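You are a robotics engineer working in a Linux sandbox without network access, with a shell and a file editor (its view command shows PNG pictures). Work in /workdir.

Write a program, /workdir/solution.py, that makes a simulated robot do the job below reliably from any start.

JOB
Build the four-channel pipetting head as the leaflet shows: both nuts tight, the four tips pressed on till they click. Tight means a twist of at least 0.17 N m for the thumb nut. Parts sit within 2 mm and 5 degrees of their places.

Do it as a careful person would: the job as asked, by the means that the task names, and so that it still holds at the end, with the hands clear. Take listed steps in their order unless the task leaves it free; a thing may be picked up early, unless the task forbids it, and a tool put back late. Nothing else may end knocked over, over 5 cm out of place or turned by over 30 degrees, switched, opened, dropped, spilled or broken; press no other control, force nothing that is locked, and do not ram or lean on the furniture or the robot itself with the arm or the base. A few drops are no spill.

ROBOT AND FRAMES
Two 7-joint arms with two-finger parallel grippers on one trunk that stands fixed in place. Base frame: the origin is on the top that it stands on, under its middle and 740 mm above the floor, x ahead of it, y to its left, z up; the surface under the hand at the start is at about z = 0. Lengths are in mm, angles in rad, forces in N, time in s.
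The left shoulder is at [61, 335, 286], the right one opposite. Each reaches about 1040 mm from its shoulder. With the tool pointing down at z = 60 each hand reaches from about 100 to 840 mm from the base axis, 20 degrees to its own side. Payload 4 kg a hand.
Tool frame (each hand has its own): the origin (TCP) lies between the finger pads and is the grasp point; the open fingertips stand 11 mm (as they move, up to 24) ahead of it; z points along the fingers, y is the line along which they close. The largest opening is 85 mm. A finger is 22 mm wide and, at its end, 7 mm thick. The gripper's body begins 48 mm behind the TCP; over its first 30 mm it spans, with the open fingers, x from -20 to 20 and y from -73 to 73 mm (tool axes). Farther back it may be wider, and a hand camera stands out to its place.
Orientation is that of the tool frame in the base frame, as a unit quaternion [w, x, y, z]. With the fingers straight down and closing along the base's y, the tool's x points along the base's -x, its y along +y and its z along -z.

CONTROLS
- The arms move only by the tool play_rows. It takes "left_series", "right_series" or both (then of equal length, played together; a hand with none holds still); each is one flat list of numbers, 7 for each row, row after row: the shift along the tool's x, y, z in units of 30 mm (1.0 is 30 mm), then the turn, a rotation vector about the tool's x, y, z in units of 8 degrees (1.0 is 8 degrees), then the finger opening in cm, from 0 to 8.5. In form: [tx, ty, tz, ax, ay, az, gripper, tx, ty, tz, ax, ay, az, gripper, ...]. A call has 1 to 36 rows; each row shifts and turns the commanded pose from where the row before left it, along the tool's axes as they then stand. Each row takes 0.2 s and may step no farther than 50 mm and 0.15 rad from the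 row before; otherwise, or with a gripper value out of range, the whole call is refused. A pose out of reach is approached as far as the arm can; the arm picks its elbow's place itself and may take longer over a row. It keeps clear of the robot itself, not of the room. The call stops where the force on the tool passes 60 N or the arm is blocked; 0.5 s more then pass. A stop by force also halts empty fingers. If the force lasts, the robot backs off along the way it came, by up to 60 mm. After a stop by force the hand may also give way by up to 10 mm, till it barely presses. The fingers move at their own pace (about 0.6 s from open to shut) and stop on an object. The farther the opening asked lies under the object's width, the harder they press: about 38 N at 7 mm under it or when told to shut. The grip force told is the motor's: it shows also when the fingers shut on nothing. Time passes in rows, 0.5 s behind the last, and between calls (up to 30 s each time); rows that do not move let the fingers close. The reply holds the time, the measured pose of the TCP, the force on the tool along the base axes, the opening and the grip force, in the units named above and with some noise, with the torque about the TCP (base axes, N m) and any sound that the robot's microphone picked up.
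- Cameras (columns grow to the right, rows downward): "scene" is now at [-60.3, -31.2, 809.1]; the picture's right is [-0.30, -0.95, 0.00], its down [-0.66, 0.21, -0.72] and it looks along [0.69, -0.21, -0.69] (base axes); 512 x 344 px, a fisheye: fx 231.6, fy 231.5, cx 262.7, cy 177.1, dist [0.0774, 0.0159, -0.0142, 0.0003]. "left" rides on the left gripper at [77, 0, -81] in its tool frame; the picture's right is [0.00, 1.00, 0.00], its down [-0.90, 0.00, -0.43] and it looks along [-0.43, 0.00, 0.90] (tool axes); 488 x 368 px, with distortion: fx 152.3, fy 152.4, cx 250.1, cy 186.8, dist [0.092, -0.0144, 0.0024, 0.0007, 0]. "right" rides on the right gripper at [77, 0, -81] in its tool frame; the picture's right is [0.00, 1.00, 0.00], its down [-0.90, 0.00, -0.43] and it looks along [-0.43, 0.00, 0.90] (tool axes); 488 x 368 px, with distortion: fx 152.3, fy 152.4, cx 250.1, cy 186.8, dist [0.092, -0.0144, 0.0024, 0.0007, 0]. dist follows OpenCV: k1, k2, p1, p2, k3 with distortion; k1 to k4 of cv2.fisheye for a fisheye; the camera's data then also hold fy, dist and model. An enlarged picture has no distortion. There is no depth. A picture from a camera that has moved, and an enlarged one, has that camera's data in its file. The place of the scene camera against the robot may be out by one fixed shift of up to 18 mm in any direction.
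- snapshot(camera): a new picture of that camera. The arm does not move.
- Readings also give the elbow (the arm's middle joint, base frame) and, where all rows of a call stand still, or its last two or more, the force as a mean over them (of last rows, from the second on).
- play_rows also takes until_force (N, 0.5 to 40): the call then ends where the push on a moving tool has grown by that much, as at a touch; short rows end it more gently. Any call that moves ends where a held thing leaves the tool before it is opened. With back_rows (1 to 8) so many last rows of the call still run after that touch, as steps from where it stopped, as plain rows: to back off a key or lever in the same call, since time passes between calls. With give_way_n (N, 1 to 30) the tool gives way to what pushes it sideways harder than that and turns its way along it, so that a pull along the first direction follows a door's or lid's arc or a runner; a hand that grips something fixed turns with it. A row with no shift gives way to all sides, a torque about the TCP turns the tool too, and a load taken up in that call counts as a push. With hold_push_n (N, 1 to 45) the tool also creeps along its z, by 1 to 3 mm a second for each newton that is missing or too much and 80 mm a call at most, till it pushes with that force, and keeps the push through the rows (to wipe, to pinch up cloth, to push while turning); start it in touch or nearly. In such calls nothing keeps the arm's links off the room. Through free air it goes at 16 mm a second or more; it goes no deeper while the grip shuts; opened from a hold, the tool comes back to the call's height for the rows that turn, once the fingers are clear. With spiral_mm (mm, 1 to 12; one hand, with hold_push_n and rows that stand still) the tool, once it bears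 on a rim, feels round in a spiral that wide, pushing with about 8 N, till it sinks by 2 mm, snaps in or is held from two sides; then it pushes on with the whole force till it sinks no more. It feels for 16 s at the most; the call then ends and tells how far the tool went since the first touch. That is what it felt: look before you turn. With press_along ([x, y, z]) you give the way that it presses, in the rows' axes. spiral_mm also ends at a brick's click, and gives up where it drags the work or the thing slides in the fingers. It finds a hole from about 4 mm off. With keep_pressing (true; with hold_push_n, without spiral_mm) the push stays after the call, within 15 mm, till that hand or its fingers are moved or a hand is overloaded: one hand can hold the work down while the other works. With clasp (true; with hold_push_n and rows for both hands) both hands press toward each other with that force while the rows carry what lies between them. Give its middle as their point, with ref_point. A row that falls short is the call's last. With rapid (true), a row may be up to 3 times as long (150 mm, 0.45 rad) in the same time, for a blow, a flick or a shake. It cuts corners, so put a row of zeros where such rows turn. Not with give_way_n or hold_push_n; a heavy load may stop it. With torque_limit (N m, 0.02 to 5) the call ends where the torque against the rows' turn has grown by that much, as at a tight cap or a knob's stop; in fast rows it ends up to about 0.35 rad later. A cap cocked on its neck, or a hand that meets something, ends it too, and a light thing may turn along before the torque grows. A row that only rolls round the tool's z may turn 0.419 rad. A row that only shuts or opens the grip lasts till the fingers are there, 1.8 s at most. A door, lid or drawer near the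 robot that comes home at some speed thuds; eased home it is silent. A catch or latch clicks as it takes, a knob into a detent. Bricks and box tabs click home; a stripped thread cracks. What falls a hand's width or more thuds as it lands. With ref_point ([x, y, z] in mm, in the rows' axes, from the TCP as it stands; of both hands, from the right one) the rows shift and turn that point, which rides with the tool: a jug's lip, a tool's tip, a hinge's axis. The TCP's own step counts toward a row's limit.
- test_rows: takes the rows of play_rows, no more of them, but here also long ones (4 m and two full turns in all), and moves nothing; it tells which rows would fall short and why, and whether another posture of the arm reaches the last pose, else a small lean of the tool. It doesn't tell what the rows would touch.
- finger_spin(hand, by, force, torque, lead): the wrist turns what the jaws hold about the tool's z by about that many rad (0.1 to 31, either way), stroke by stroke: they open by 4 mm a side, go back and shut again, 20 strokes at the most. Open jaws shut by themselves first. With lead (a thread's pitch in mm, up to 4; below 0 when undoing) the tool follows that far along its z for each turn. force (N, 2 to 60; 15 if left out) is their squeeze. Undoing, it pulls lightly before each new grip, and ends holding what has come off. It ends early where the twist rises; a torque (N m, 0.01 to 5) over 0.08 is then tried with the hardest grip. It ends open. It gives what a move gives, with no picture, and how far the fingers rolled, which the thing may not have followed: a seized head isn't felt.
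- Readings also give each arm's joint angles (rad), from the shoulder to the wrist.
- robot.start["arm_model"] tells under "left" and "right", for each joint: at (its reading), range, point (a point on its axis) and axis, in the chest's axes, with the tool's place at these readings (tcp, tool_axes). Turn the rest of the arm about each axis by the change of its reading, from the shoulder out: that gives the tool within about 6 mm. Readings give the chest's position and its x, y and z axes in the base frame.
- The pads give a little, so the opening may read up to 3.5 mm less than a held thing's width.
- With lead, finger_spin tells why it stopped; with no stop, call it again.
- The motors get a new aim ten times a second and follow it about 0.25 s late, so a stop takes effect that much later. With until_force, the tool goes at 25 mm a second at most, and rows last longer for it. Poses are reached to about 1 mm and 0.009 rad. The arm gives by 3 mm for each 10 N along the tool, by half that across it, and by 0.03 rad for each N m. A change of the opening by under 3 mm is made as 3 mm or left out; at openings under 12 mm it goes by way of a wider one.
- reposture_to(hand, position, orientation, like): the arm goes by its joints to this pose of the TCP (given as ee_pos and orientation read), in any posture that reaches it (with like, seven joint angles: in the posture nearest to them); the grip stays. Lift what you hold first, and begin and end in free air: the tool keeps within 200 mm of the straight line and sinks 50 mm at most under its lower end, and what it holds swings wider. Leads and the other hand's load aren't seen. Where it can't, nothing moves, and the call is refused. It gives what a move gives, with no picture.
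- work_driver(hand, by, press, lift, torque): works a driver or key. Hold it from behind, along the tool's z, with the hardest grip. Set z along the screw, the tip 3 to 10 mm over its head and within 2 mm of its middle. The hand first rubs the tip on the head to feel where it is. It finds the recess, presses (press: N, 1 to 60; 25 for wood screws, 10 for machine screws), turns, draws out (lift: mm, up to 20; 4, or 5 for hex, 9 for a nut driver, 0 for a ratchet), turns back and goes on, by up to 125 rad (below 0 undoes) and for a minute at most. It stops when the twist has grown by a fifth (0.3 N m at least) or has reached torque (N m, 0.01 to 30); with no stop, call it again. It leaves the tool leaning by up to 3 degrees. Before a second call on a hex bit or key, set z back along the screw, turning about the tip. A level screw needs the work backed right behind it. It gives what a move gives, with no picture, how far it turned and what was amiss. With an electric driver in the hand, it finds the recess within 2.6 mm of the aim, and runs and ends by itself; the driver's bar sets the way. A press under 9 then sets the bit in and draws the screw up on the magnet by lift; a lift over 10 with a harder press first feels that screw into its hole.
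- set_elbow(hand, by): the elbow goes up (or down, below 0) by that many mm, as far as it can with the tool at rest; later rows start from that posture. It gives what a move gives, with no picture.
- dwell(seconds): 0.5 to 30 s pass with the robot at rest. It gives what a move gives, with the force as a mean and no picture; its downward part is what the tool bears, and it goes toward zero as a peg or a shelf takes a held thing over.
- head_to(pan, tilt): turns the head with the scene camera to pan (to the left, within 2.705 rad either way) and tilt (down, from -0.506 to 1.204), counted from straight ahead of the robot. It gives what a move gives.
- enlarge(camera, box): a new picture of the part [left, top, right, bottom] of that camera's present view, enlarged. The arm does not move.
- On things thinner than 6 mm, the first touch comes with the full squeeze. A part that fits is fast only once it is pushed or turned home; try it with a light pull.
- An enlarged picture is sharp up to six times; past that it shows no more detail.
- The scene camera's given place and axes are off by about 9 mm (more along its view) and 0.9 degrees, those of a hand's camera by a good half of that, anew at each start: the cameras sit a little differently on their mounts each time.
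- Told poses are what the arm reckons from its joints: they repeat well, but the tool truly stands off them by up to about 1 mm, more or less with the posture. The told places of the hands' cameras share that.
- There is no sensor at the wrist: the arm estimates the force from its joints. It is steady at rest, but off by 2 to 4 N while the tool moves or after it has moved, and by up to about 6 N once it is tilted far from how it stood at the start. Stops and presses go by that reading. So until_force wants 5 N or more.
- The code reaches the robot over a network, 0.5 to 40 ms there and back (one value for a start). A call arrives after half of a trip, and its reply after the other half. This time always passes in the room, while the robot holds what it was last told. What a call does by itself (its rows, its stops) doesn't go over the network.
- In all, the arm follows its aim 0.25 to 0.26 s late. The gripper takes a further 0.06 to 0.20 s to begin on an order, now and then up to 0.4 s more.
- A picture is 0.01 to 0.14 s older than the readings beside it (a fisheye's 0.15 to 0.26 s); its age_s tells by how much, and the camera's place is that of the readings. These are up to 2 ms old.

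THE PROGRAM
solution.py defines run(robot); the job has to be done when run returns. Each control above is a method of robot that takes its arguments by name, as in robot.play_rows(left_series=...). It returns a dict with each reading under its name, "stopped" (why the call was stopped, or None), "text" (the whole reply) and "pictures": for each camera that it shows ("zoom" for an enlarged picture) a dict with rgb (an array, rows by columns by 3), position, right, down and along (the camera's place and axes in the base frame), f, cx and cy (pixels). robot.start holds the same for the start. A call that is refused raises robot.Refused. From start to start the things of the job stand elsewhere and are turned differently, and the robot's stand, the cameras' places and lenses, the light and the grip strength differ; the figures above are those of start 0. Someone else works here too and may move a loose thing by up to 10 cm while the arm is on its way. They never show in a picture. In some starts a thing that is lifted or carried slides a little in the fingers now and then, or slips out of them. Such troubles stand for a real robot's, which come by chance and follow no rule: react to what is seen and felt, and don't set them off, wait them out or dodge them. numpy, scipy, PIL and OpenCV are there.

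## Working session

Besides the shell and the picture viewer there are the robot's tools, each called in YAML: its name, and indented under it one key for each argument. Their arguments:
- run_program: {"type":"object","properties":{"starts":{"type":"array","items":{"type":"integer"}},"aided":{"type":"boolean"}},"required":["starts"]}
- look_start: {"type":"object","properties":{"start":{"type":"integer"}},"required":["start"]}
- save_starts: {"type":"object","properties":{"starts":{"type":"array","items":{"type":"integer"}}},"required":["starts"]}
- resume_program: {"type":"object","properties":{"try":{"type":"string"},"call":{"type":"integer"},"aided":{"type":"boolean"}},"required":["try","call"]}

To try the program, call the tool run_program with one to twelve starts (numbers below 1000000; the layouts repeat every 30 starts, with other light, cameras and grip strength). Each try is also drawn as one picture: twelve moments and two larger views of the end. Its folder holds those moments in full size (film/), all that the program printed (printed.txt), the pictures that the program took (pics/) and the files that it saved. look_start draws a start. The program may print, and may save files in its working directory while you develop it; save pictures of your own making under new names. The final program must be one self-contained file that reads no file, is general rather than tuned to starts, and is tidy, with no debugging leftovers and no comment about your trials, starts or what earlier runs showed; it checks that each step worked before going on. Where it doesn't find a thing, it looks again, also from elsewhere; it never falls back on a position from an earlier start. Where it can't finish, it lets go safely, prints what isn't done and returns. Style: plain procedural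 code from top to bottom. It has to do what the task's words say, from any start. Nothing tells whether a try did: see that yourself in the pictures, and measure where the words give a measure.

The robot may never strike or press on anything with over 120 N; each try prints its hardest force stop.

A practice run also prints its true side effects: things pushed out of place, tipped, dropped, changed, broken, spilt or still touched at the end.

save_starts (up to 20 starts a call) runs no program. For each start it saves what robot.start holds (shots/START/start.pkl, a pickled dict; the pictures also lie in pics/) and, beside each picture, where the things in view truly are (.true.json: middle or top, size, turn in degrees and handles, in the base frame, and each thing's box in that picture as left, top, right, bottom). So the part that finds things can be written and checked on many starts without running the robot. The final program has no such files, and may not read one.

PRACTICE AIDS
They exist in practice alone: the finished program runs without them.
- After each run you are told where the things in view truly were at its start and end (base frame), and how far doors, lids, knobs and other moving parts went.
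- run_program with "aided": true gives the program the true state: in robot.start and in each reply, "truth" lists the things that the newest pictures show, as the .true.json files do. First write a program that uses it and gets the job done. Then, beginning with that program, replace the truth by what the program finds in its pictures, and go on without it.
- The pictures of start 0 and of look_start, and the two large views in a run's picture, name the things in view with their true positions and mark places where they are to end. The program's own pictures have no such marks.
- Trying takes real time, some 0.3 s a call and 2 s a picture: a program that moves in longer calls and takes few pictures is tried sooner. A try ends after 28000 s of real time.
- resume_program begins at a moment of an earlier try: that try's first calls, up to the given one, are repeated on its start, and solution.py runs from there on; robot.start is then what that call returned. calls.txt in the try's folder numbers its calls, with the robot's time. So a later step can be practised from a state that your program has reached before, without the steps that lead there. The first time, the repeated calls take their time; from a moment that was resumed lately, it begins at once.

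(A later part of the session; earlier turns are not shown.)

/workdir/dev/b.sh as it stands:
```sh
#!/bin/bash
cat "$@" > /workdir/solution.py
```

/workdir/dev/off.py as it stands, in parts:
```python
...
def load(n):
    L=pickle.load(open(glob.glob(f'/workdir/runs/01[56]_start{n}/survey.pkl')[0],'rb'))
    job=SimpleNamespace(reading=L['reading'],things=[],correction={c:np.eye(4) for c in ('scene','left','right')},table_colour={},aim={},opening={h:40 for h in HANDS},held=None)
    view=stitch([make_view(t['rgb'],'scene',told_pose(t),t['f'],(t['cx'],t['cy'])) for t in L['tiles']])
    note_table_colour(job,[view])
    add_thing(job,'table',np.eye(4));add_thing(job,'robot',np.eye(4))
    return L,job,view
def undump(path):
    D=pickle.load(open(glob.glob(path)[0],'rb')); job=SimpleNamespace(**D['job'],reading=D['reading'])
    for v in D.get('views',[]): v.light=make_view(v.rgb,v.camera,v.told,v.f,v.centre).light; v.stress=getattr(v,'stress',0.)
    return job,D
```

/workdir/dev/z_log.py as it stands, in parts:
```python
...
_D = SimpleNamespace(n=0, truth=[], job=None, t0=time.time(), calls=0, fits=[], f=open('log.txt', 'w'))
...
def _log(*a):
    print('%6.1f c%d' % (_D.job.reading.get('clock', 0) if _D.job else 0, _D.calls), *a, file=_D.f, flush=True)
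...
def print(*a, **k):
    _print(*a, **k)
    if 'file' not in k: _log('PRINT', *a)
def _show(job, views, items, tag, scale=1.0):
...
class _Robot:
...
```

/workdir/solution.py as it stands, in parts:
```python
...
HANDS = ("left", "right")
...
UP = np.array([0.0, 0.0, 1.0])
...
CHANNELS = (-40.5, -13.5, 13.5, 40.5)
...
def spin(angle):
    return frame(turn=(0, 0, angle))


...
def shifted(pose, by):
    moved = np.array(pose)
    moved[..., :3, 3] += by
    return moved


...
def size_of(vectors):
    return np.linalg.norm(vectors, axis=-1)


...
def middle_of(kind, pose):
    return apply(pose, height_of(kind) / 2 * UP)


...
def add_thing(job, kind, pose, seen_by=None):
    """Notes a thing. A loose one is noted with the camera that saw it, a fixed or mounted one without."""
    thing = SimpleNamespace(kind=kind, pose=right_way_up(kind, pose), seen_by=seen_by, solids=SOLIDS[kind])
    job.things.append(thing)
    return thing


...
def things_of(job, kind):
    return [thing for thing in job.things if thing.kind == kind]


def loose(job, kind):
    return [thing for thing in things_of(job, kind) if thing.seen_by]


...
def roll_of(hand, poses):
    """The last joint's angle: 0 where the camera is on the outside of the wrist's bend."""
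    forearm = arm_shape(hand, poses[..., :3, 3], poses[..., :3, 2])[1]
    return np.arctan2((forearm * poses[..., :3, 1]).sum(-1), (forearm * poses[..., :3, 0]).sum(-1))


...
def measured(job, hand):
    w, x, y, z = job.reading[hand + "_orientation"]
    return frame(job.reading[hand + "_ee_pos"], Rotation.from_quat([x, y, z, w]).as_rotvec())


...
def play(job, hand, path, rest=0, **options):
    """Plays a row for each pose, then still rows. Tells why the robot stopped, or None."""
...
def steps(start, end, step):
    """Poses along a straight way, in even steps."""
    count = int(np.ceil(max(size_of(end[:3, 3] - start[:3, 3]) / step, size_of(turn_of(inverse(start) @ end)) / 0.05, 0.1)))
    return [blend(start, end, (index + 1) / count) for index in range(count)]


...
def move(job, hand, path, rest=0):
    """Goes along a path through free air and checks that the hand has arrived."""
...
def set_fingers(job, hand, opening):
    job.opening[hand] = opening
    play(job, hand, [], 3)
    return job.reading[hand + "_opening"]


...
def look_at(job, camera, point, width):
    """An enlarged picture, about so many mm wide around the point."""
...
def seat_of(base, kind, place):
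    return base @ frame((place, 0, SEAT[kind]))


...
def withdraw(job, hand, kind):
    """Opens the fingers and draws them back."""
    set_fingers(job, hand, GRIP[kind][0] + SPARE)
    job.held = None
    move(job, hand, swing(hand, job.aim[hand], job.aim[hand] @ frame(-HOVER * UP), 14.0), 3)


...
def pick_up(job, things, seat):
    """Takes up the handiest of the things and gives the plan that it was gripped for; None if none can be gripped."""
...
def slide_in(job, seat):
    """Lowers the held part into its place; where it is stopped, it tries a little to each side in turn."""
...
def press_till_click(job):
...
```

```bash
cd /workdir && ls runs/022_start35 runs/022_start35/film; tail -50 runs/022_start35/log.txt | cut -c1-230; ls runs/022_start35/*.* ; cat runs/022_start35/printed.txt | tail -5
```

```text
runs/022_start35:
calls.txt
dbg
film
film.png
log.txt
pics
printed.txt
solution.py

runs/022_start35/film:
00_0s.png
01_28s.png
02_78s.png
03_109s.png
04_189s.png
05_236s.png
06_333s.png
07_414s.png
08_569s.png
09_776s.png
10_1105s.png
11_1218s.png
 850.9 c409   held 1 0.62 0.76 d [-0.96  0.35 -0.22] dlean 0.011 open 24.0  052_held.jpg
 854.5 c411   feel 9  off [-0.62 -0.44  1.7 ] F [1.3, -1.4, 5.7] foot 132.5
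 858.1 c414 seat nut 0.77 [-0.94  0.4  -0.42]  053_seat.jpg real 1630
 862.8 c417   feel 9  off [-0.31 -0.17  0.4 ] F [0.5, -0.8, 1.4] 
 862.8 c418     finger_spin left 924.4 [ 0.27  0.76 -1.1   1.71  0.74  1.16  2.77] [330.2, -22.2, 159.7] fingers rolled: 16.005 strokes: 6
 924.4 c419     finger_spin left 995.1 [ 0.24  0.81 -1.19  1.73  0.83  1.19  2.98] [329.9, -22.3, 156.6] fingers rolled: 16.005 strokes: 6
 995.1 c420     finger_spin stopped: the twist at the wrist rose to the torque asked for
 995.1 c420     finger_spin left 1033.2 [ 0.38  0.65 -0.85  1.73  0.57  1.03  1.83] [330.5, -22.6, 155.3] fingers rolled: 5.62 strokes: 4
1033.2 c421     finger_spin stopped: the twist at the wrist rose to the torque asked for
1033.2 c421     finger_spin left 1044.3 [ 0.37  0.65 -0.87  1.73  0.59  1.03  1.9 ] [330.7, -22.6, 155.2] fingers rolled: 0.035 strokes: 2
1047.7 c424 tightened [330.81 -22.53 125.86] 
1047.7 c425     set_elbow left 1049.5 [ 0.61  0.47 -0.45  1.67  0.24  1.05  2.21] [330.1, -22.7, 200.0]
1056.5 c427     reposture_to left 1058.7 [ 0.33 -0.19  0.11  1.07  0.09  0.99 -0.05] [514.8, 261.7, 810.0]
1067.4 c433 locate tip right 0.62 [ 387.63 -229.77   12.  ] tilt 0.00 moved [ 0.03 -0.58  0.  ] TRUE d=[ -6.37 -41.77   0.  ] tilt 0 054_loc.jpg
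1067.4 c434 grasp tip right hold [ 0.   0.  46.2] lean -0.00 tilt 0.00 roll 1.13 strain 0.45
1072.9 c436   feel 9  off [ 0.27 -0.23  0.4 ] F [2.0, -2.7, 1.4] 
1081.3 c441   held 1 0.58 0.54 d [ 0.7  -0.21 -0.56] dlean 0.016 open 11.2 TRUE d=[-71.1  241.11 141.9 ] tilt 0 055_held.jpg
1084.8 c443   feel 9  off [0.34 0.43 4.1 ] F [0.3, -3.2, 8.1] foot 133.3
1084.8 c444     play_rows stopped: None heard: snap
1087.3 c444   feel 22  off [ 0.34  0.43 12.1 ] F [-1.3, -7.5, 22.8] foot 127.3
1091.4 c447 seat tip 0.69 [0.11 0.33 0.12] TRUE d=[-71.14 241.48 116.  ] tilt 0 056_seat.jpg real 2111
1095.0 c449     reposture_to right 1097.3 [-0.17 -0.22 -0.45  1.06 -0.47  1.03  0.27] [425.9, -51.1, 810.5]
1107.4 c455 locate tip left 0.64 [ 394.3  -187.22   12.  ] tilt 0.00 moved [1.51 0.97 0.  ] TRUE d=[0.3  0.78 0.  ] tilt 0 057_loc.jpg
1107.4 c456 grasp tip left hold [ 0.   0.  46.2] lean -0.00 tilt 0.00 roll -0.72 strain 0.01
1112.9 c458   feel 9  off [1.1  0.52 0.1 ] F [0.1, -0.4, 1.2] 
1120.7 c463   held 1 0.21 0.27 d [ 3.89  0.49 12.27] dlean 0.101 open 11.2 TRUE d=[-0.19  1.16 -0.8 ] tilt 2 058_held.jpg
1124.2 c465   feel 9  off [1.02 0.09 3.9 ] F [0.6, 1.4, 9.3] foot 133.1
1124.2 c466     play_rows stopped: None heard: snap
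1126.7 c466   feel 22  off [ 0.72 -0.21 10.1 ] F [-3.5, 2.2, 23.9] foot 125.3
1131.0 c469 seat tip 0.48 [0.78 0.08 0.  ] TRUE d=[-0.31 -0.04  0.  ] tilt 0 059_seat.jpg real 2193
1135.5 c471     reposture_to left 1137.7 [ 0.19 -0.19  0.03  1.07  0.02  0.98 -0.01] [515.1, 262.4, 809.6]
1146.4 c477 locate tip right 0.63 [ 380.85 -271.79   12.  ] tilt 0.00 moved [-2.37 -1.41 -0.  ] TRUE d=[ -20.15 -125.79   -0.  ] tilt 0 060_loc.jpg
1146.4 c478 grasp tip right hold [ 0.   0.  46.2] lean -0.00 tilt 0.00 roll 0.66 strain 0.54
1151.8 c480   feel 9  off [-0.75 -1.31 -0.2 ] F [2.1, -1.8, 2.7] 
1159.9 c485   held 1 0.54 0.56 d [ 8.35 -0.41  9.77] dlean 0.248 open 10.9 TRUE d=[ -1.12 -28.89  24.59] tilt 0 061_held.jpg
1163.7 c487   feel 9 touch off [0.33 0.45 4.3 ] F [1.2, -2.9, 2.3] foot 133.5
1163.7 c488     play_rows stopped: None heard: snap
1166.2 c488   feel 22  off [-0.1 -0.4  8. ] F [-0.7, -5.8, 17.3] foot 127.5
1170.2 c491 seat tip 0.72 [ 0.17  0.53 -0.01] TRUE d=[  0.05 -27.52  -0.  ] tilt 0 062_seat.jpg real 2282
1173.2 c493     reposture_to right 1175.3 [-0.17 -0.22 -0.45  1.06 -0.46  1.03  0.26] [426.4, -51.2, 810.3]
1185.3 c499 locate tip left 0.66 [ 399.61 -146.34   12.  ] tilt 0.00 moved [-1.36  0.05  0.  ] TRUE d=[-1.39 -0.34  0.  ] tilt 0 063_loc.jpg
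1185.3 c500 grasp tip left hold [ 0.   0.  46.2] lean -0.00 tilt 0.00 roll 1.20 strain 0.00
1190.7 c502   feel 9  off [ 0.79 -0.36  0.4 ] F [1.7, -1.0, 3.6] 
1200.5 c507   held 1 0.26 0.31 d [-0.1   0.45  2.73] dlean -0.001 open 11.2 TRUE d=[0.29 1.99 0.4 ] tilt 1 064_held.jpg
1204.4 c509   feel 9 touch off [-0.17 -0.37  3.9 ] F [1.6, -1.6, 2.5] foot 133.1
1204.4 c510     play_rows stopped: None heard: snap
1206.9 c510   feel 22  off [ 0.6 -0.6  8.3] F [-1.2, 2.5, 18.9] foot 127.4
1211.0 c513 seat tip 0.44 [-0.73 -0.    0.01] TRUE d=[0.35 2.97 0.  ] tilt 5 065_seat.jpg real 2377
1211.0 c513 PRINT The pipetting head is built.
1215.3 c515     reposture_to left 1217.6 [ 0.14 -0.19  0.    1.06 -0.    0.99  0.  ] [514.4, 262.0, 810.6]
runs/022_start35/calls.txt
runs/022_start35/film.png
runs/022_start35/log.txt
runs/022_start35/printed.txt
runs/022_start35/solution.py
Trying again: the left hand did not get to [330.  60. 176.] (stopped in row 4 (left hand): the held thing left the tool; the commanded pose is now the measured one).
The pipetting head is built.
```

View /workdir/runs/022_start35/film.png

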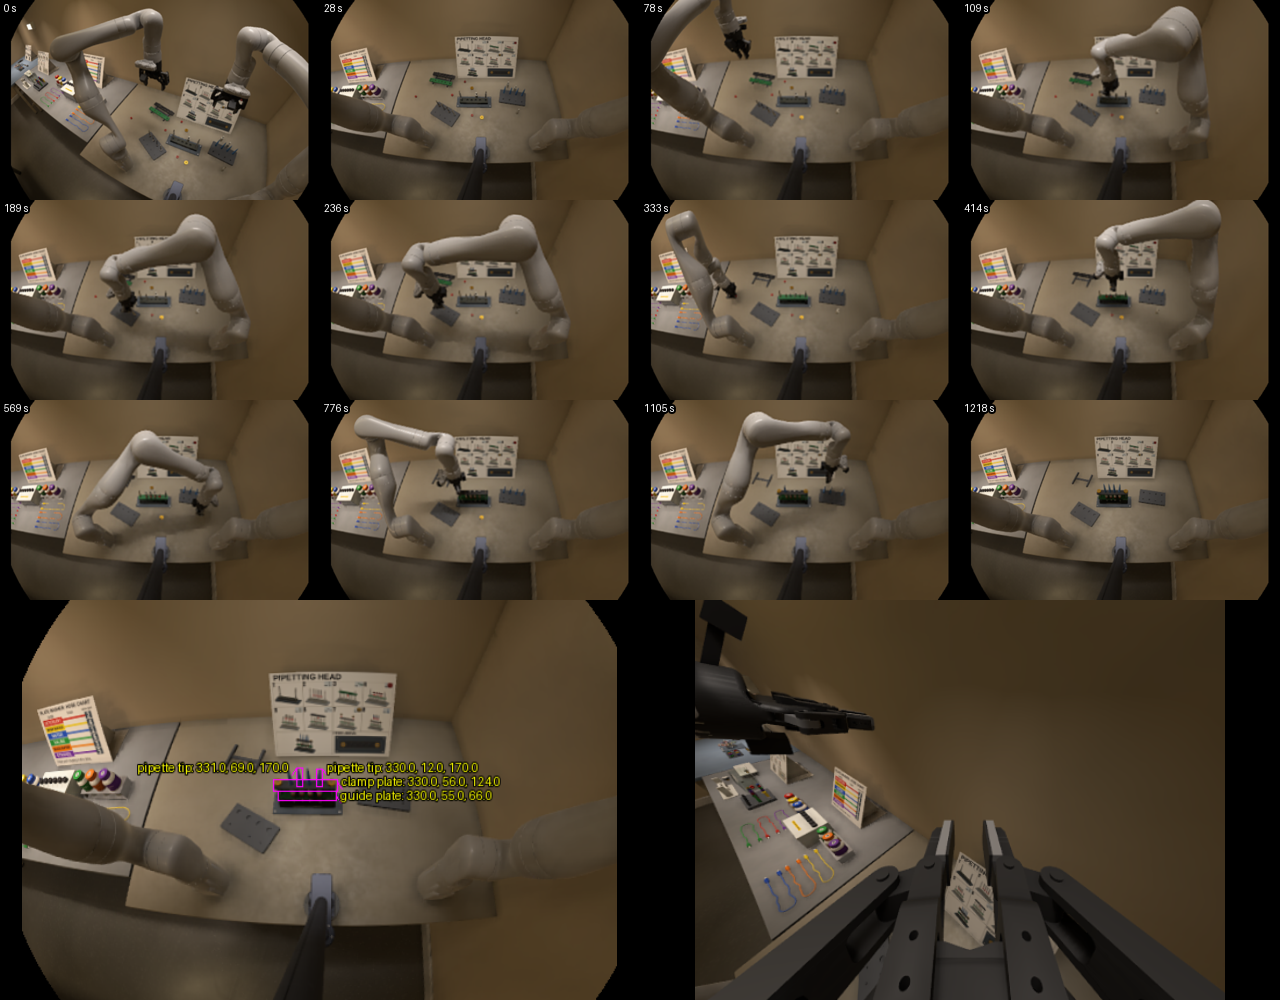

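```bash
cd /workdir && sed -n 420,430p runs/022_start35/calls.txt | cut -c1-160; python3 - <<'E'
exec(open('dev/off.py').read())
job,D=undump('runs/022_start35/dbg/054_loc.pkl')
print(vars(job).keys()); print([ (t.kind,t.seen_by) for t in job.things]); print(D['truth'][:3])
print(job.base)
E
for n in 33 34 40; do grep -A9 "grasp tip" runs/022_start$n/log.txt | grep -E "grasp tip|seat tip|held|feel (9 .*foot|22)" | cut -c1-170; done
```

```text
420 1033.2 s finger_spin
421 1044.3 s finger_spin
422 1045.4 s play_rows
423 1047.7 s play_rows
424 1047.7 s enlarge
425 1049.5 s set_elbow
426 1056.5 s play_rows
427 1058.7 s reposture_to
428 1058.7 s test_rows
429 1058.8 s test_rows
430 1064.9 s play_rows
dict_keys(['things', 'held', 'lost_at', 'base', 'parking', 'ready', 'table_colour', 'opening', 'barred', 'correction', 'aim', 'mount', 'reading'])
[('table', None), ('robot', None), ('base', None), ('leaflet', None), ('wall', None), ('wall', None), ('stand', 'scene'), ('rack', 'scene'), ('rack', 'scene'), ('tip', 'scene'), ('tip', 'scene'), ('tip', 'scene'), ('tip', 'scene'), ('piston', None), ('piston', None), ('piston', None), ('piston', None), ('guide', None), ('ring', None), ('ring', None), ('ring', None), ('ring', None), ('cylinder', None), ('cylinder', None), ('cylinder', None), ('cylinder', None), ('clamp', None), ('nut', None), ('nut', None)]
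[{'name': 'piston', 'centre': [330.0, 96.0, 62.0], 'size': [14.0, 14.0, 83.0], 'yaw': 90.0, 'tilt': 0, 'foot_top_z': [20.0, 103.0]}, {'name': 'seal ring', 'centre': [330.0, 15.0, 75.0], 'size': [16.0, 15.0, 9.0], 'yaw': 5.0, 'tilt': 0, 'foot_top_z': [70.0, 79.0]}, {'name': 'cylinder', 'centre': [330.0, 69.0, 111.0], 'size': [16.0, 16.0, 63.0], 'yaw': 103.0, 'tilt': 0, 'foot_top_z': [79.0, 142.0]}]
{'left': array([[  0.01,   1.  ,   0.  , 329.86],
       [ -1.  ,   0.01,   0.  ,  55.46],
       [  0.  ,   0.  ,   1.  ,   0.  ],
       [  0.  ,   0.  ,   0.  ,   1.  ]]), 'right': array([[  0.  ,   1.  ,   0.  , 330.  ],
       [ -1.  ,   0.  ,   0.  ,  54.98],
       [  0.  ,   0.  ,   1.  ,   0.  ],
       [  0.  ,   0.  ,   0.  ,   1.  ]])}
1040.0 c413 grasp tip left hold [ 0.   0.  46.2] lean -0.00 tilt 0.00 roll -0.97 strain 0.56
1053.8 c420   held 1 0.40 0.39 d [ 0.86  0.12 -0.65] dlean 0.005 open 10.9 TRUE d=[ 0.32 -0.64 -0.4 ] tilt 0 053_held.jpg
1057.4 c422   feel 9  off [ 0.51 -0.46  4.3 ] F [-0.4, 1.3, 8.1] foot 133.5
1059.9 c423   feel 22  off [ 0.41 -0.86  9.7 ] F [-2.5, 1.9, 17.2] foot 124.9
1064.0 c426 seat tip 0.48 [ 0.98 -0.05 -0.01] TRUE d=[-1.01  0.04  0.  ] tilt 1 054_seat.jpg real 1975
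1071.5 c433 grasp tip left hold [ 0.   0.  46.2] lean -0.00 tilt 0.00 roll -0.42 strain 0.27
1084.7 c440   held 1 0.28 0.29 d [ 6.34 -0.04 12.08] dlean 0.181 open 11.2 TRUE d=[0.39 0.05 0.2 ] tilt 1 056_held.jpg
1088.2 c442   feel 9  off [ 0.81 -1.    4.2 ] F [-0.2, 1.4, 5.9] foot 133.4
1090.7 c443   feel 22  off [ 0.61 -1.1  10.5 ] F [-2.4, 3.3, 20.9] foot 125.7
1094.8 c446 seat tip 0.46 [ 0.79 -0.31  0.08] TRUE d=[-1.12  1.04  0.  ] tilt 3 057_seat.jpg real 2049
1102.6 c453 grasp tip left hold [-8.41 -0.   49.14] lean -0.25 tilt 0.25 roll -0.45 strain 0.11
1116.2 c460   held 1 0.25 0.32 d [ 2.37 -0.    8.37] dlean 0.062 open 10.9 TRUE d=[ -0.91 -25.47  25.41] tilt 3 059_held.jpg
1118.9 c463   held 2 0.23 0.24 d [0.09 0.   1.04] dlean 0.007 open 10.9 TRUE d=[-40.61 -25.17  55.91] tilt 3 060_held.jpg
1125.0 c466   feel 9  off [ 0.01 -0.68  3.9 ] F [-0.9, 1.8, 8.2] foot 133.1
1127.6 c467   feel 22  off [ 0.41 -3.08 10.2 ] F [-2.3, 2.0, 19.3] foot 125.4
1131.6 c470 seat tip 0.37 [ 0.1  -1.43  0.03] TRUE d=[ -1.22 -25.96   0.  ] tilt 3 061_seat.jpg real 2142
1139.5 c477 grasp tip left hold [-8.41  0.   49.14] lean -0.25 tilt 0.25 roll -0.13 strain 0.38
1153.3 c484   held 1 0.29 0.32 d [4.03 0.03 6.54] dlean 0.110 open 10.9 TRUE d=[ -1.22 -52.51  25.77] tilt 3 063_held.jpg
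1157.1 c486   feel 9 touch off [ 0.61 -0.4   4.5 ] F [0.0, 0.6, 3.8] foot 133.7
1159.6 c487   feel 22  off [ 0.1 -1.3  7.8] F [-1.7, 3.2, 13.8] foot 127.5
1164.2 c490 seat tip 0.41 [1.08 0.08 0.05] TRUE d=[ -1.33 -52.96   0.  ] tilt 2 064_seat.jpg real 2219
1108.2 c451 grasp tip left hold [ 0.   0.  46.2] lean -0.00 tilt 0.00 roll -0.73 strain 0.00
1126.0 c458   held 1 0.27 0.32 d [4.81 0.4  9.31] dlean 0.126 open 11.2 TRUE d=[-0.68 -0.6  -0.4 ] tilt 1 060_held.jpg
1129.6 c460   feel 9  off [ 0.51 -0.76  3.9 ] F [-0.5, 3.5, 8.2] foot 133.1
1132.6 c461   feel 22  off [ 0.31 -0.86  7.1 ] F [-2.7, 4.0, 15.6] foot 122.3
1136.7 c464 seat tip 0.47 [0.39 0.51 0.11] TRUE d=[-1.41  0.14 -0.  ] tilt 0 061_seat.jpg real 2119
1157.8 c477 grasp tip right hold [ 0.   0.  46.2] lean -0.00 tilt 0.00 roll 1.52 strain 0.87
1171.9 c484   held 1 0.30 0.42 d [-1.16  0.25  4.11] dlean -0.016 open 10.8 TRUE d=[  1.13 -26.91  25.39] tilt 0 063_held.jpg
1174.0 c487   held 2 0.28 0.42 d [-1.19  0.19  4.14] dlean -0.049 open 10.8 TRUE d=[ 40.63 -34.83  55.19] tilt 0 064_held.jpg
1179.9 c490   feel 9 touch off [0.35 0.52 5.96] F [2.1, 0.4, -0.4] foot 135.2
1182.4 c491   feel 22  off [0.  1.4 6.7] F [1.3, 0.7, 13.1] foot 127.9
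1186.6 c494 seat tip 0.49 [ 0.57 -0.43 -0.04] TRUE d=[  0.03 -27.2   -0.  ] tilt 0 065_seat.jpg real 2223
1202.8 c503 grasp tip left hold [ 0.   0.  46.2] lean -0.00 tilt 0.00 roll 0.08 strain 0.21
1216.2 c510   held 1 0.24 0.35 d [ 4.59  0.26 11.31] dlean 0.125 open 11.2 TRUE d=[-1.29  0.39 -0.5 ] tilt 1 067_held.jpg
1218.3 c513   held 2 0.28 0.33 d [10.99  0.19  3.83] dlean 0.287 open 11.2 TRUE d=[-0.39  0.29 -0.3 ] tilt 1 068_held.jpg
1224.3 c516   feel 9 touch off [ 0.31 -0.66  4.3 ] F [0.2, 1.4, 1.8] foot 133.5
1226.8 c517   feel 22  off [ 0.  -0.8  8. ] F [-1.9, 3.3, 15.4] foot 127.5
1231.0 c520 seat tip 0.50 [-0.3   0.09  0.11] TRUE d=[-0.91  1.14 -0.  ] tilt 2 069_seat.jpg real 2329
1246.2 c529 grasp tip right hold [ 0.   0.  46.2] lean -0.00 tilt 0.00 roll 0.13 strain 0.94
1260.3 c536   held 1 0.35 0.32 d [-9.53  0.18 -3.29] dlean -0.296 open 11.2 TRUE d=[  0.46 -25.73  25.8 ] tilt 2 071_held.jpg
1263.9 c538   feel 9  off [0.92 0.36 4.  ] F [-0.2, 0.1, 6.7] foot 133.2
1266.5 c539   feel 22  off [0.52 0.86 6.6 ] F [-2.7, -1.0, 13.8] foot 121.8
1270.6 c542 seat tip 0.43 [ 0.56 -0.04  0.01] TRUE d=[ -0.07 -26.2   -0.  ] tilt 2 072_seat.jpg real 2416
1156.6 c480 grasp tip right hold [ 0.   0.  46.2] lean -0.00 tilt 0.00 roll 1.76 strain 0.73
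1175.1 c487   held 1 0.38 0.39 d [-0.57  0.05  3.34] dlean -0.025 open 11.2 TRUE d=[-22.19 224.84 141.2 ] tilt 0 063_held.jpg
1178.8 c489   feel 9 touch off [ 0.6  -0.12  4.8 ] F [0.4, -0.1, 2.4] foot 134.0
1181.3 c490   feel 22  off [0.1 0.  7.7] F [-2.2, -4.2, 16.8] foot 127.7
1185.4 c493 seat tip 0.63 [ 0.02 -0.35  0.  ] TRUE d=[-22.1  224.25 116.  ] tilt 0 064_seat.jpg real 2198
1193.4 c500 grasp tip right hold [ 0.   0.  46.2] lean -0.00 tilt 0.00 roll 1.46 strain 0.69
1207.4 c507   held 1 0.30 0.39 d [ 4.99 -0.02 14.15] dlean 0.148 open 10.8 TRUE d=[0.04 0.29 5.09] tilt 1 066_held.jpg
1209.5 c510   held 2 0.31 0.39 d [-1.82 -0.04  6.34] dlean -0.058 open 10.8 TRUE d=[0.14 0.99 5.49] tilt 1 067_held.jpg
1215.4 c513   feel 9 touch off [-0.15 -0.22  4.64] F [0.4, 0.6, 0.8] foot 133.8
1217.9 c514   feel 22  off [0.5 0.6 6.7] F [1.2, 0.9, 13.0] foot 126.5
1222.0 c517 seat tip 0.65 [-0.11 -0.42  0.1 ] TRUE d=[-0.24  0.25 -0.  ] tilt 1 068_seat.jpg real 2275
1229.8 c524 grasp tip right hold [ 0.   0.  46.2] lean -0.00 tilt 0.00 roll 1.21 strain 0.71
1243.8 c531   held 1 0.31 0.40 d [ 2.82  0.2  14.77] dlean 0.079 open 10.8 TRUE d=[  0.37 -27.12  27.58] tilt 1 070_held.jpg
1245.9 c534   held 2 0.34 0.38 d [-2.46  0.    5.65] dlean -0.079 open 10.8 TRUE d=[ 37.53 -42.76  56.97] tilt 1 071_held.jpg
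1251.5 c537   feel 9 touch off [0.02 0.09 8.18] F [0.8, 2.6, 0.6] foot 137.4
1254.2 c541   held 1 0.33 0.43 d [ 4.04  0.14 13.89] dlean 0.112 open 10.8 TRUE d=[  0.06 -27.05  25.58] tilt 1 072_held.jpg
1256.3 c544   held 2 0.36 0.38 d [-1.69 -0.09  4.39] dlean -0.054 open 10.8 TRUE d=[ 36.53 -42.44  55.48] tilt 1 073_held.jpg
1261.8 c547   feel 9 touch off [0.12 0.59 7.88] F [0.2, 1.6, 1.4] foot 137.1
1266.4 c550   feel 9 touch off [-0.88 -0.17  7.78] F [0.5, -1.1, 0.4] foot 137.0
1270.9 c553   feel 9 touch off [ 0.19 -0.61  9.08] F [0.6, -0.4, 1.0] foot 138.3
1341.3 c612 grasp tip right hold [ 0.   0.  46.2] lean -0.00 tilt 0.00 roll 0.93 strain 0.71
1359.2 c619   held 1 0.40 0.44 d [ 6.55  0.19 11.56] dlean 0.198 open 11.2 TRUE d=[-0.13 -1.2   0.1 ] tilt 1 081_held.jpg
1363.0 c621   feel 9 touch off [0.04 0.25 3.8 ] F [1.5, -0.3, 1.9] foot 133.0
1365.5 c622   feel 22  off [0.8 0.3 8.1] F [-0.7, -1.0, 19.7] foot 127.1
1369.6 c625 seat tip 0.58 [0.87 0.36 0.02] TRUE d=[-2.37 -2.75 -0.  ] tilt 4 082_seat.jpg real 2669
1378.4 c632 grasp tip right hold [ 0.   0.  46.2] lean -0.00 tilt 0.00 roll 1.61 strain 0.00
1392.9 c639   held 1 0.51 0.51 d [ 0.48  0.02 -0.2 ] dlean 0.005 open 10.8 TRUE d=[ -1.64 -30.02  25.9 ] tilt 4 084_held.jpg
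1396.7 c641   feel 9 touch off [0.56 0.21 4.1 ] F [0.4, -0.5, 1.9] foot 133.3
1399.2 c642   feel 22  off [-0.1  0.   8.1] F [-3.1, -3.5, 22.4] foot 127.4
1403.4 c645 seat tip 0.64 [0.4  0.41 0.03] TRUE d=[ -1.5  -28.75  -0.  ] tilt 3 085_seat.jpg real 2742
```

```bash
cd /workdir && cat > dev/mkres.py <<'E'
# usage: mkres.py dump.pkl > dev/z_state.py ; embeds a job state and gives resume_job(robot)
import sys,pickle,base64,glob,zlib
D=pickle.load(open(glob.glob(sys.argv[1])[0],'rb'))
print("import base64, zlib\n_STATE = pickle.loads(zlib.decompress(base64.b64decode(%r)))" % base64.b64encode(zlib.compress(pickle.dumps(D['job']))))
print('''def resume_job(robot):
    r = _Robot(robot)
    job = SimpleNamespace(**_STATE, robot=r, raised_at=None) if 'raised_at' not in _STATE else SimpleNamespace(**_STATE, robot=r)
    job.reading = robot.dwell(seconds=0.5); _D.job = job
    job.lens = {c: robot.snapshot(camera=c)['pictures'][c] for c in ('left', 'right', 'scene')}
    job.aim = {h: measured(job, h) for h in HANDS}
    job.opening = {h: job.reading[h + '_opening'] for h in HANDS}
    return job
''')
E
python3 dev/mkres.py runs/022_start35/dbg/054_loc.pkl > dev/z_state.py
cat > dev/z_tip.py <<'E'

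def tr(job, hand, place, tag):
    seat = seat_of(job.base[hand], 'tip', place)
    v = look_at(job, hand, middle_of('tip', seat), 70)
    out = [(size_of(np.array(t['centre']) - middle_of('tip', seat)), t) for t in _D.truth if t['name'] == 'pipette tip']
    t = min(out, key=lambda e: e[0])[1] if out else None
    _log('TIP', tag, 'tcp', measured(job, hand)[:3, 3] - seat[:3, 3], 'F', job.reading[hand + '_ft_force'], 'open', job.reading[hand + '_opening'],
         t and (np.array(t['centre']) - middle_of('tip', seat), t['tilt'], t['foot_top_z']), _show(job, [v], [('tip', seat)], 'tip'))

def run(robot):
    job = resume_job(robot)
    for place, off in zip(CHANNELS, ((1.5, 0), (0, 1.5))):
        seat0 = seat_of(things_of(job, 'base')[0].pose, 'tip', place)
        plan = pick_up(job, loose(job, 'tip'), seat0)
        hand = job.held.hand
        seat = seat_of(job.base[hand], 'tip', place)
        slide_in(job, seat)
        tr(job, hand, place, 'touch')
        play(job, hand, [shifted(job.aim[hand], (*off, 0))], 3)
        tr(job, hand, place, 'offset')
        press_till_click(job)
        tr(job, hand, place, 'click')
        here = job.aim[hand]
        for d in ((2, 0), (-2, 0), (0, 2), (0, -2)):
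            play(job, hand, [shifted(here, (*d, 0))], 3)
            tr(job, hand, place, f'wiggle{d}')
        play(job, hand, [shifted(here, (*off, 0))], 3)
        add_thing(job, 'tip', seat)
        withdraw(job, hand, 'tip')
        tr(job, hand, place, 'released')
        for k in range(2):
            high = job.aim[hand].copy(); high[:3, 3] = seat[:3, 3] + (62 + 24) * UP
            if k: high = high @ spin(-np.copysign(np.pi / 2, roll_of(hand, high)))
            move(job, hand, steps(job.aim[hand], shifted(high, 30 * UP), 10) + steps(shifted(high, 30 * UP), high, 10), 3)
            _log('axes', high[:2, 1])
            set_fingers(job, hand, 0); play(job, hand, [], 3)
            tr(job, hand, place, 'pinched')
            set_fingers(job, hand, 21)
            tr(job, hand, place, 'opened')
        move(job, hand, steps(job.aim[hand], shifted(job.aim[hand], 40 * UP), 10), 3)
E
dev/b.sh src/*.py dev/z_log.py dev/z_state.py dev/z_tip.py && python3 -c "import ast;ast.parse(open('solution.py').read())"
```

```text
(no output)
```

resume_program:
  try: "022_start35"
  call: 423
  aided: true

```text
start 35: the program ran to its end; ended at 1196 s after 112 calls; force stops 0; side effects: none; picture: runs/023_start35/film.png
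truly, at the start (base frame, mm): piston middle [292.0, 284.0, 46.0], turned 61.0 degrees; seal ring middle [234.0, 63.0, 5.0], turned 3.0 degrees; cylinder middle [426.0, -225.0, 32.0], turned 2.0 degrees; piston middle [271.0, 247.0, 46.0], turned 61.0 degrees; seal ring middle [382.0, 210.0, 5.0], turned -60.0 degrees; cylinder middle [254.0, -225.0, 32.0], turned -157.0 degrees; piston middle [251.0, 210.0, 46.0], turned 61.0 degrees; seal ring middle [368.0, 486.0, 5.0], turned -171.0 degrees; cylinder middle [456.0, -175.0, 32.0], turned 90.0 degrees; piston middle [231.0, 173.0, 46.0], turned 61.0 degrees; seal ring middle [495.0, 130.0, 5.0], turned -17.0 degrees; cylinder middle [361.0, 39.0, 40.0], turned -108.0 degrees; guide plate middle [487.0, 311.0, 18.0], turned -104.0 degrees; clamp plate middle [545.0, 296.0, 18.0], turned -104.0 degrees; pipette tip middle [401.0, -146.0, 54.0], turned 81.0 degrees; pipette tip middle [394.0, -188.0, 54.0], turned 81.0 degrees
truly, at the end (base frame, mm): seal ring middle [330.0, 15.0, 75.0], turned 5.0 degrees; cylinder middle [330.0, 69.0, 111.0], turned 103.0 degrees; seal ring middle [330.0, 69.0, 75.0], turned -15.0 degrees; cylinder middle [330.0, 15.0, 111.0], turned -157.0 degrees; seal ring middle [330.0, 96.0, 75.0], turned 10.0 degrees; cylinder middle [330.0, 96.0, 111.0], turned 165.0 degrees; seal ring middle [330.0, 42.0, 75.0], turned -73.0 degrees; cylinder middle [330.0, 42.0, 111.0], turned 163.0 degrees; guide plate middle [330.0, 55.0, 66.0], turned -90.0 degrees; clamp plate middle [330.0, 56.0, 124.0], turned -90.0 degrees; pipette tip middle [401.0, -146.0, 54.0], turned 81.0 degrees; pipette tip middle [330.0, 69.0, 169.0], turned 90.0 degrees; pipette tip middle [330.0, 96.0, 169.0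], turned 89.0 degrees; pipette tip middle [382.0, -271.0, 54.0], turned 81.0 degrees; thumb nut middle [330.0, -23.0, 134.0], turned 34.0 degrees; thumb nut middle [330.0, 133.0, 134.0], turned -22.0 degrees
```

```bash
cd /workdir; grep -E "TIP|axes|grasp|feel|heard" runs/023_start35/log.txt | cut -c1-200
```

```text
1068.5 c12 grasp tip right hold [ 0.   0.  46.2] lean -0.00 tilt 0.00 roll 1.13 strain 0.45
1074.0 c15   feel 9  off [ 0.08 -0.84  0.5 ] F [0.9, -2.4, 1.5] 
1085.9 c23   feel 9  off [ 0.14 -0.14  4.1 ] F [1.0, -2.7, 8.3] foot 133.3
1085.9 c24 TIP touch tcp [ 0.14 -0.98 52.  ] F [1.0, -2.7, 8.3] open 11.2 (array([0.14, 0.52, 5.  ]), 0, [133.0, 217.0]) 003_tip.jpg
1087.2 c26 TIP offset tcp [ 0.74 -0.78 52.3 ] F [-0.3, -2.6, 8.2] open 11.2 (array([1.14, 0.52, 5.  ]), 0, [133.0, 217.0]) 004_tip.jpg
1087.2 c27     play_rows stopped: None heard: snap
1089.7 c27   feel 22  off [-0.56  0.36 12.2 ] F [-1.3, -6.4, 23.0] foot 127.4
1089.7 c28 TIP click tcp [ 0.94 -0.48 46.1 ] F [-1.3, -6.4, 23.0] open 11.2 (array([1.14, 0.52, 0.  ]), 0, [127.0, 212.0]) 005_tip.jpg
1091.1 c30 TIP wiggle(2, 0) tcp [ 1.24 -0.18 46.  ] F [-3.7, -7.6, 23.8] open 11.2 (array([1.14, 1.52, 0.  ]), 1, [127.0, 212.0]) 006_tip.jpg
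1092.4 c32 TIP wiggle(-2, 0) tcp [ 0.74 -0.18 45.9 ] F [1.3, -6.6, 22.7] open 11.2 (array([1.14, 1.52, 0.  ]), 1, [127.0, 212.0]) 007_tip.jpg
1093.7 c34 TIP wiggle(0, 2) tcp [ 1.04  0.72 45.8 ] F [-1.5, -8.6, 23.4] open 11.2 (array([1.14, 2.52, 0.  ]), 2, [127.0, 212.0]) 008_tip.jpg
1095.0 c36 TIP wiggle(0, -2) tcp [ 0.64 -0.18 45.3 ] F [-0.8, -3.1, 21.3] open 11.2 (array([ 1.14,  0.52, -1.  ]), 0, [127.0, 212.0]) 009_tip.jpg
1100.4 c40 TIP released tcp [ 2.94 -1.28 78.3 ] F [1.7, -2.0, 0.3] open 20.8 (array([ 0.14,  0.52, -1.  ]), 0, [127.0, 211.0]) 010_tip.jpg
1102.9 c41 axes [1. 0.]
1105.5 c44 TIP pinched tcp [-0.56 -0.38 85.9 ] F [0.1, -1.3, 1.5] open 6.1 (array([0.14, 0.52, 0.  ]), 1, [127.0, 212.0]) 011_tip.jpg
1106.8 c46 TIP opened tcp [-0.56 -0.38 85.9 ] F [0.7, -1.4, 1.4] open 20.8 (array([ 0.14,  0.52, -1.  ]), 0, [127.0, 211.0]) 012_tip.jpg
1115.5 c48 axes [-0.  1.]
1117.9 c51 TIP pinched tcp [-0.76 -0.08 84.9 ] F [1.8, -2.3, 0.3] open 6.4 (array([0.14, 0.52, 0.  ]), 1, [127.0, 212.0]) 013_tip.jpg
1119.4 c53 TIP opened tcp [-0.76  0.02 84.9 ] F [1.8, -2.2, 0.3] open 20.8 (array([ 0.14,  0.52, -1.  ]), 0, [127.0, 211.0]) 014_tip.jpg
1143.5 c66 grasp tip left hold [ 0.   0.  46.2] lean -0.00 tilt 0.00 roll -0.72 strain 0.01
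1149.0 c69   feel 9  off [ 1.68 -0.48  0.3 ] F [1.5, -1.2, 2.8] 
1160.9 c77   feel 9 touch off [1.51 0.58 4.21] F [1.1, -1.5, 3.2] foot 133.4
1160.9 c78 TIP touch tcp [ 1.51  0.34 51.7 ] F [1.1, -1.5, 3.2] open 11.2 (array([ 2.31, -0.96,  6.  ]), 2, [133.0, 218.0]) 017_tip.jpg
1162.2 c80 TIP offset tcp [ 1.31  1.04 51.9 ] F [0.4, -1.5, 2.7] open 11.2 (array([2.31, 0.04, 6.  ]), 2, [133.0, 218.0]) 018_tip.jpg
1162.2 c81     play_rows stopped: None heard: snap
1164.7 c81   feel 22  off [ 0.  -1.4  7.9] F [-1.5, 1.9, 19.6] foot 127.3
1164.7 c82 TIP click tcp [ 1.51  0.44 45.6 ] F [-1.5, 1.9, 19.6] open 11.2 (array([ 2.31, -0.96,  0.  ]), 1, [127.0, 212.0]) 019_tip.jpg
1166.1 c84 TIP wiggle(2, 0) tcp [ 1.81  0.44 45.6 ] F [-4.4, 0.4, 20.6] open 11.2 (array([ 2.31, -0.96,  0.  ]), 2, [127.0, 212.0]) 020_tip.jpg
1167.4 c86 TIP wiggle(-2, 0) tcp [ 0.81  0.64 45.5 ] F [1.3, 0.9, 18.3] open 11.2 (array([ 1.31,  0.04, -1.  ]), 0, [127.0, 212.0]) 021_tip.jpg
1168.7 c88 TIP wiggle(0, 2) tcp [ 1.01  0.74 45.5 ] F [-0.7, -0.6, 19.3] open 11.2 (array([ 1.31,  0.04, -1.  ]), 0, [127.0, 212.0]) 022_tip.jpg
1170.0 c90 TIP wiggle(0, -2) tcp [ 1.01  0.24 45.5 ] F [-1.2, 3.8, 20.7] open 11.2 (array([ 1.31, -0.96,  0.  ]), 1, [127.0, 212.0]) 023_tip.jpg
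1175.4 c94 TIP released tcp [ 0.61  1.84 82.5 ] F [0.8, -1.5, -0.6] open 20.8 (array([ 1.31,  0.04, -1.  ]), 0, [127.0, 212.0]) 024_tip.jpg
1177.9 c95 axes [-1.   -0.01]
1180.5 c98 TIP pinched tcp [-0.09 -0.56 85.8 ] F [1.7, -1.4, 3.0] open 6.1 (array([0.31, 0.04, 0.  ]), 0, [127.0, 212.0]) 025_tip.jpg
1181.8 c100 TIP opened tcp [-0.09 -0.56 85.8 ] F [1.7, -1.4, 2.8] open 20.8 (array([ 0.31,  0.04, -1.  ]), 0, [127.0, 212.0]) 026_tip.jpg
1190.5 c102 axes [-0.01  1.  ]
1193.1 c105 TIP pinched tcp [-0.39 -0.56 84.8 ] F [1.1, -1.5, 2.6] open 6.4 (array([ 0.31, -0.96,  0.  ]), 1, [127.0, 212.0]) 027_tip.jpg
1194.4 c107 TIP opened tcp [-0.39 -0.56 84.7 ] F [1.1, -1.5, 2.5] open 20.8 (array([ 0.31,  0.04, -1.  ]), 0, [127.0, 212.0]) 028_tip.jpg
```

```bash
cd /workdir && python3 - <<'E'
s=open('dev/z_tip.py').read()
s=s.replace("zip(CHANNELS, ((1.5, 0), (0, 1.5)))","zip(CHANNELS, ((4, 0), (0, 4), (-3, -3), (3, -3)))")
i=s.index("        here = job.aim[hand]"); j=s.index("        add_thing(job, 'tip', seat)")
s=s[:i]+s[j:]
s=s.replace("        tr(job, hand, place, 'released')\n","        tr(job, hand, place, 'released')\n        play(job, hand, [], 10)\n        tr(job, hand, place, 'later')\n")
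open('dev/z_tip.py','w').write(s)
E
dev/b.sh src/*.py dev/z_log.py dev/z_state.py dev/z_tip.py
```

```text
(no output)
```

resume_program:
  try: "022_start35"
  call: 423
  aided: true

```text
start 35: the program ran to its end; ended at 1326 s after 193 calls; force stops 0; side effects: none; picture: runs/024_start35/film.png
truly, at the start (base frame, mm): piston middle [292.0, 284.0, 46.0], turned 61.0 degrees; seal ring middle [234.0, 63.0, 5.0], turned 3.0 degrees; cylinder middle [426.0, -225.0, 32.0], turned 2.0 degrees; piston middle [271.0, 247.0, 46.0], turned 61.0 degrees; seal ring middle [382.0, 210.0, 5.0], turned -60.0 degrees; cylinder middle [254.0, -225.0, 32.0], turned -157.0 degrees; piston middle [251.0, 210.0, 46.0], turned 61.0 degrees; seal ring middle [368.0, 486.0, 5.0], turned -171.0 degrees; cylinder middle [456.0, -175.0, 32.0], turned 90.0 degrees; piston middle [231.0, 173.0, 46.0], turned 61.0 degrees; seal ring middle [495.0, 130.0, 5.0], turned -17.0 degrees; cylinder middle [361.0, 39.0, 40.0], turned -108.0 degrees; guide plate middle [487.0, 311.0, 18.0], turned -104.0 degrees; clamp plate middle [545.0, 296.0, 18.0], turned -104.0 degrees; pipette tip middle [401.0, -146.0, 54.0], turned 81.0 degrees; pipette tip middle [394.0, -188.0, 54.0], turned 81.0 degrees
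truly, at the end (base frame, mm): seal ring middle [330.0, 15.0, 75.0], turned 4.0 degrees; cylinder middle [330.0, 69.0, 111.0], turned 103.0 degrees; seal ring middle [330.0, 69.0, 75.0], turned -15.0 degrees; cylinder middle [330.0, 14.0, 111.0], turned -156.0 degrees; seal ring middle [330.0, 96.0, 75.0], turned 10.0 degrees; cylinder middle [330.0, 96.0, 111.0], turned 167.0 degrees; seal ring middle [330.0, 42.0, 75.0], turned -73.0 degrees; cylinder middle [330.0, 42.0, 111.0], turned 163.0 degrees; guide plate middle [330.0, 55.0, 66.0], turned -90.0 degrees; clamp plate middle [330.0, 56.0, 124.0], turned -90.0 degrees; pipette tip middle [331.0, 12.0, 170.0], turned -9.0 degrees; pipette tip middle [331.0, 69.0, 170.0], turned 89.0 degrees; pipette tip middle [331.0, 96.0, 170.0], turned 91.0 degrees; pipette tip middle [330.0, 42.0, 170.0], turned 101.0 degrees; thumb nut middle [330.0, -23.0, 134.0], turned 34.0 degrees; thumb nut middle [330.0, 133.0, 134.0], turned -22.0 degrees
```

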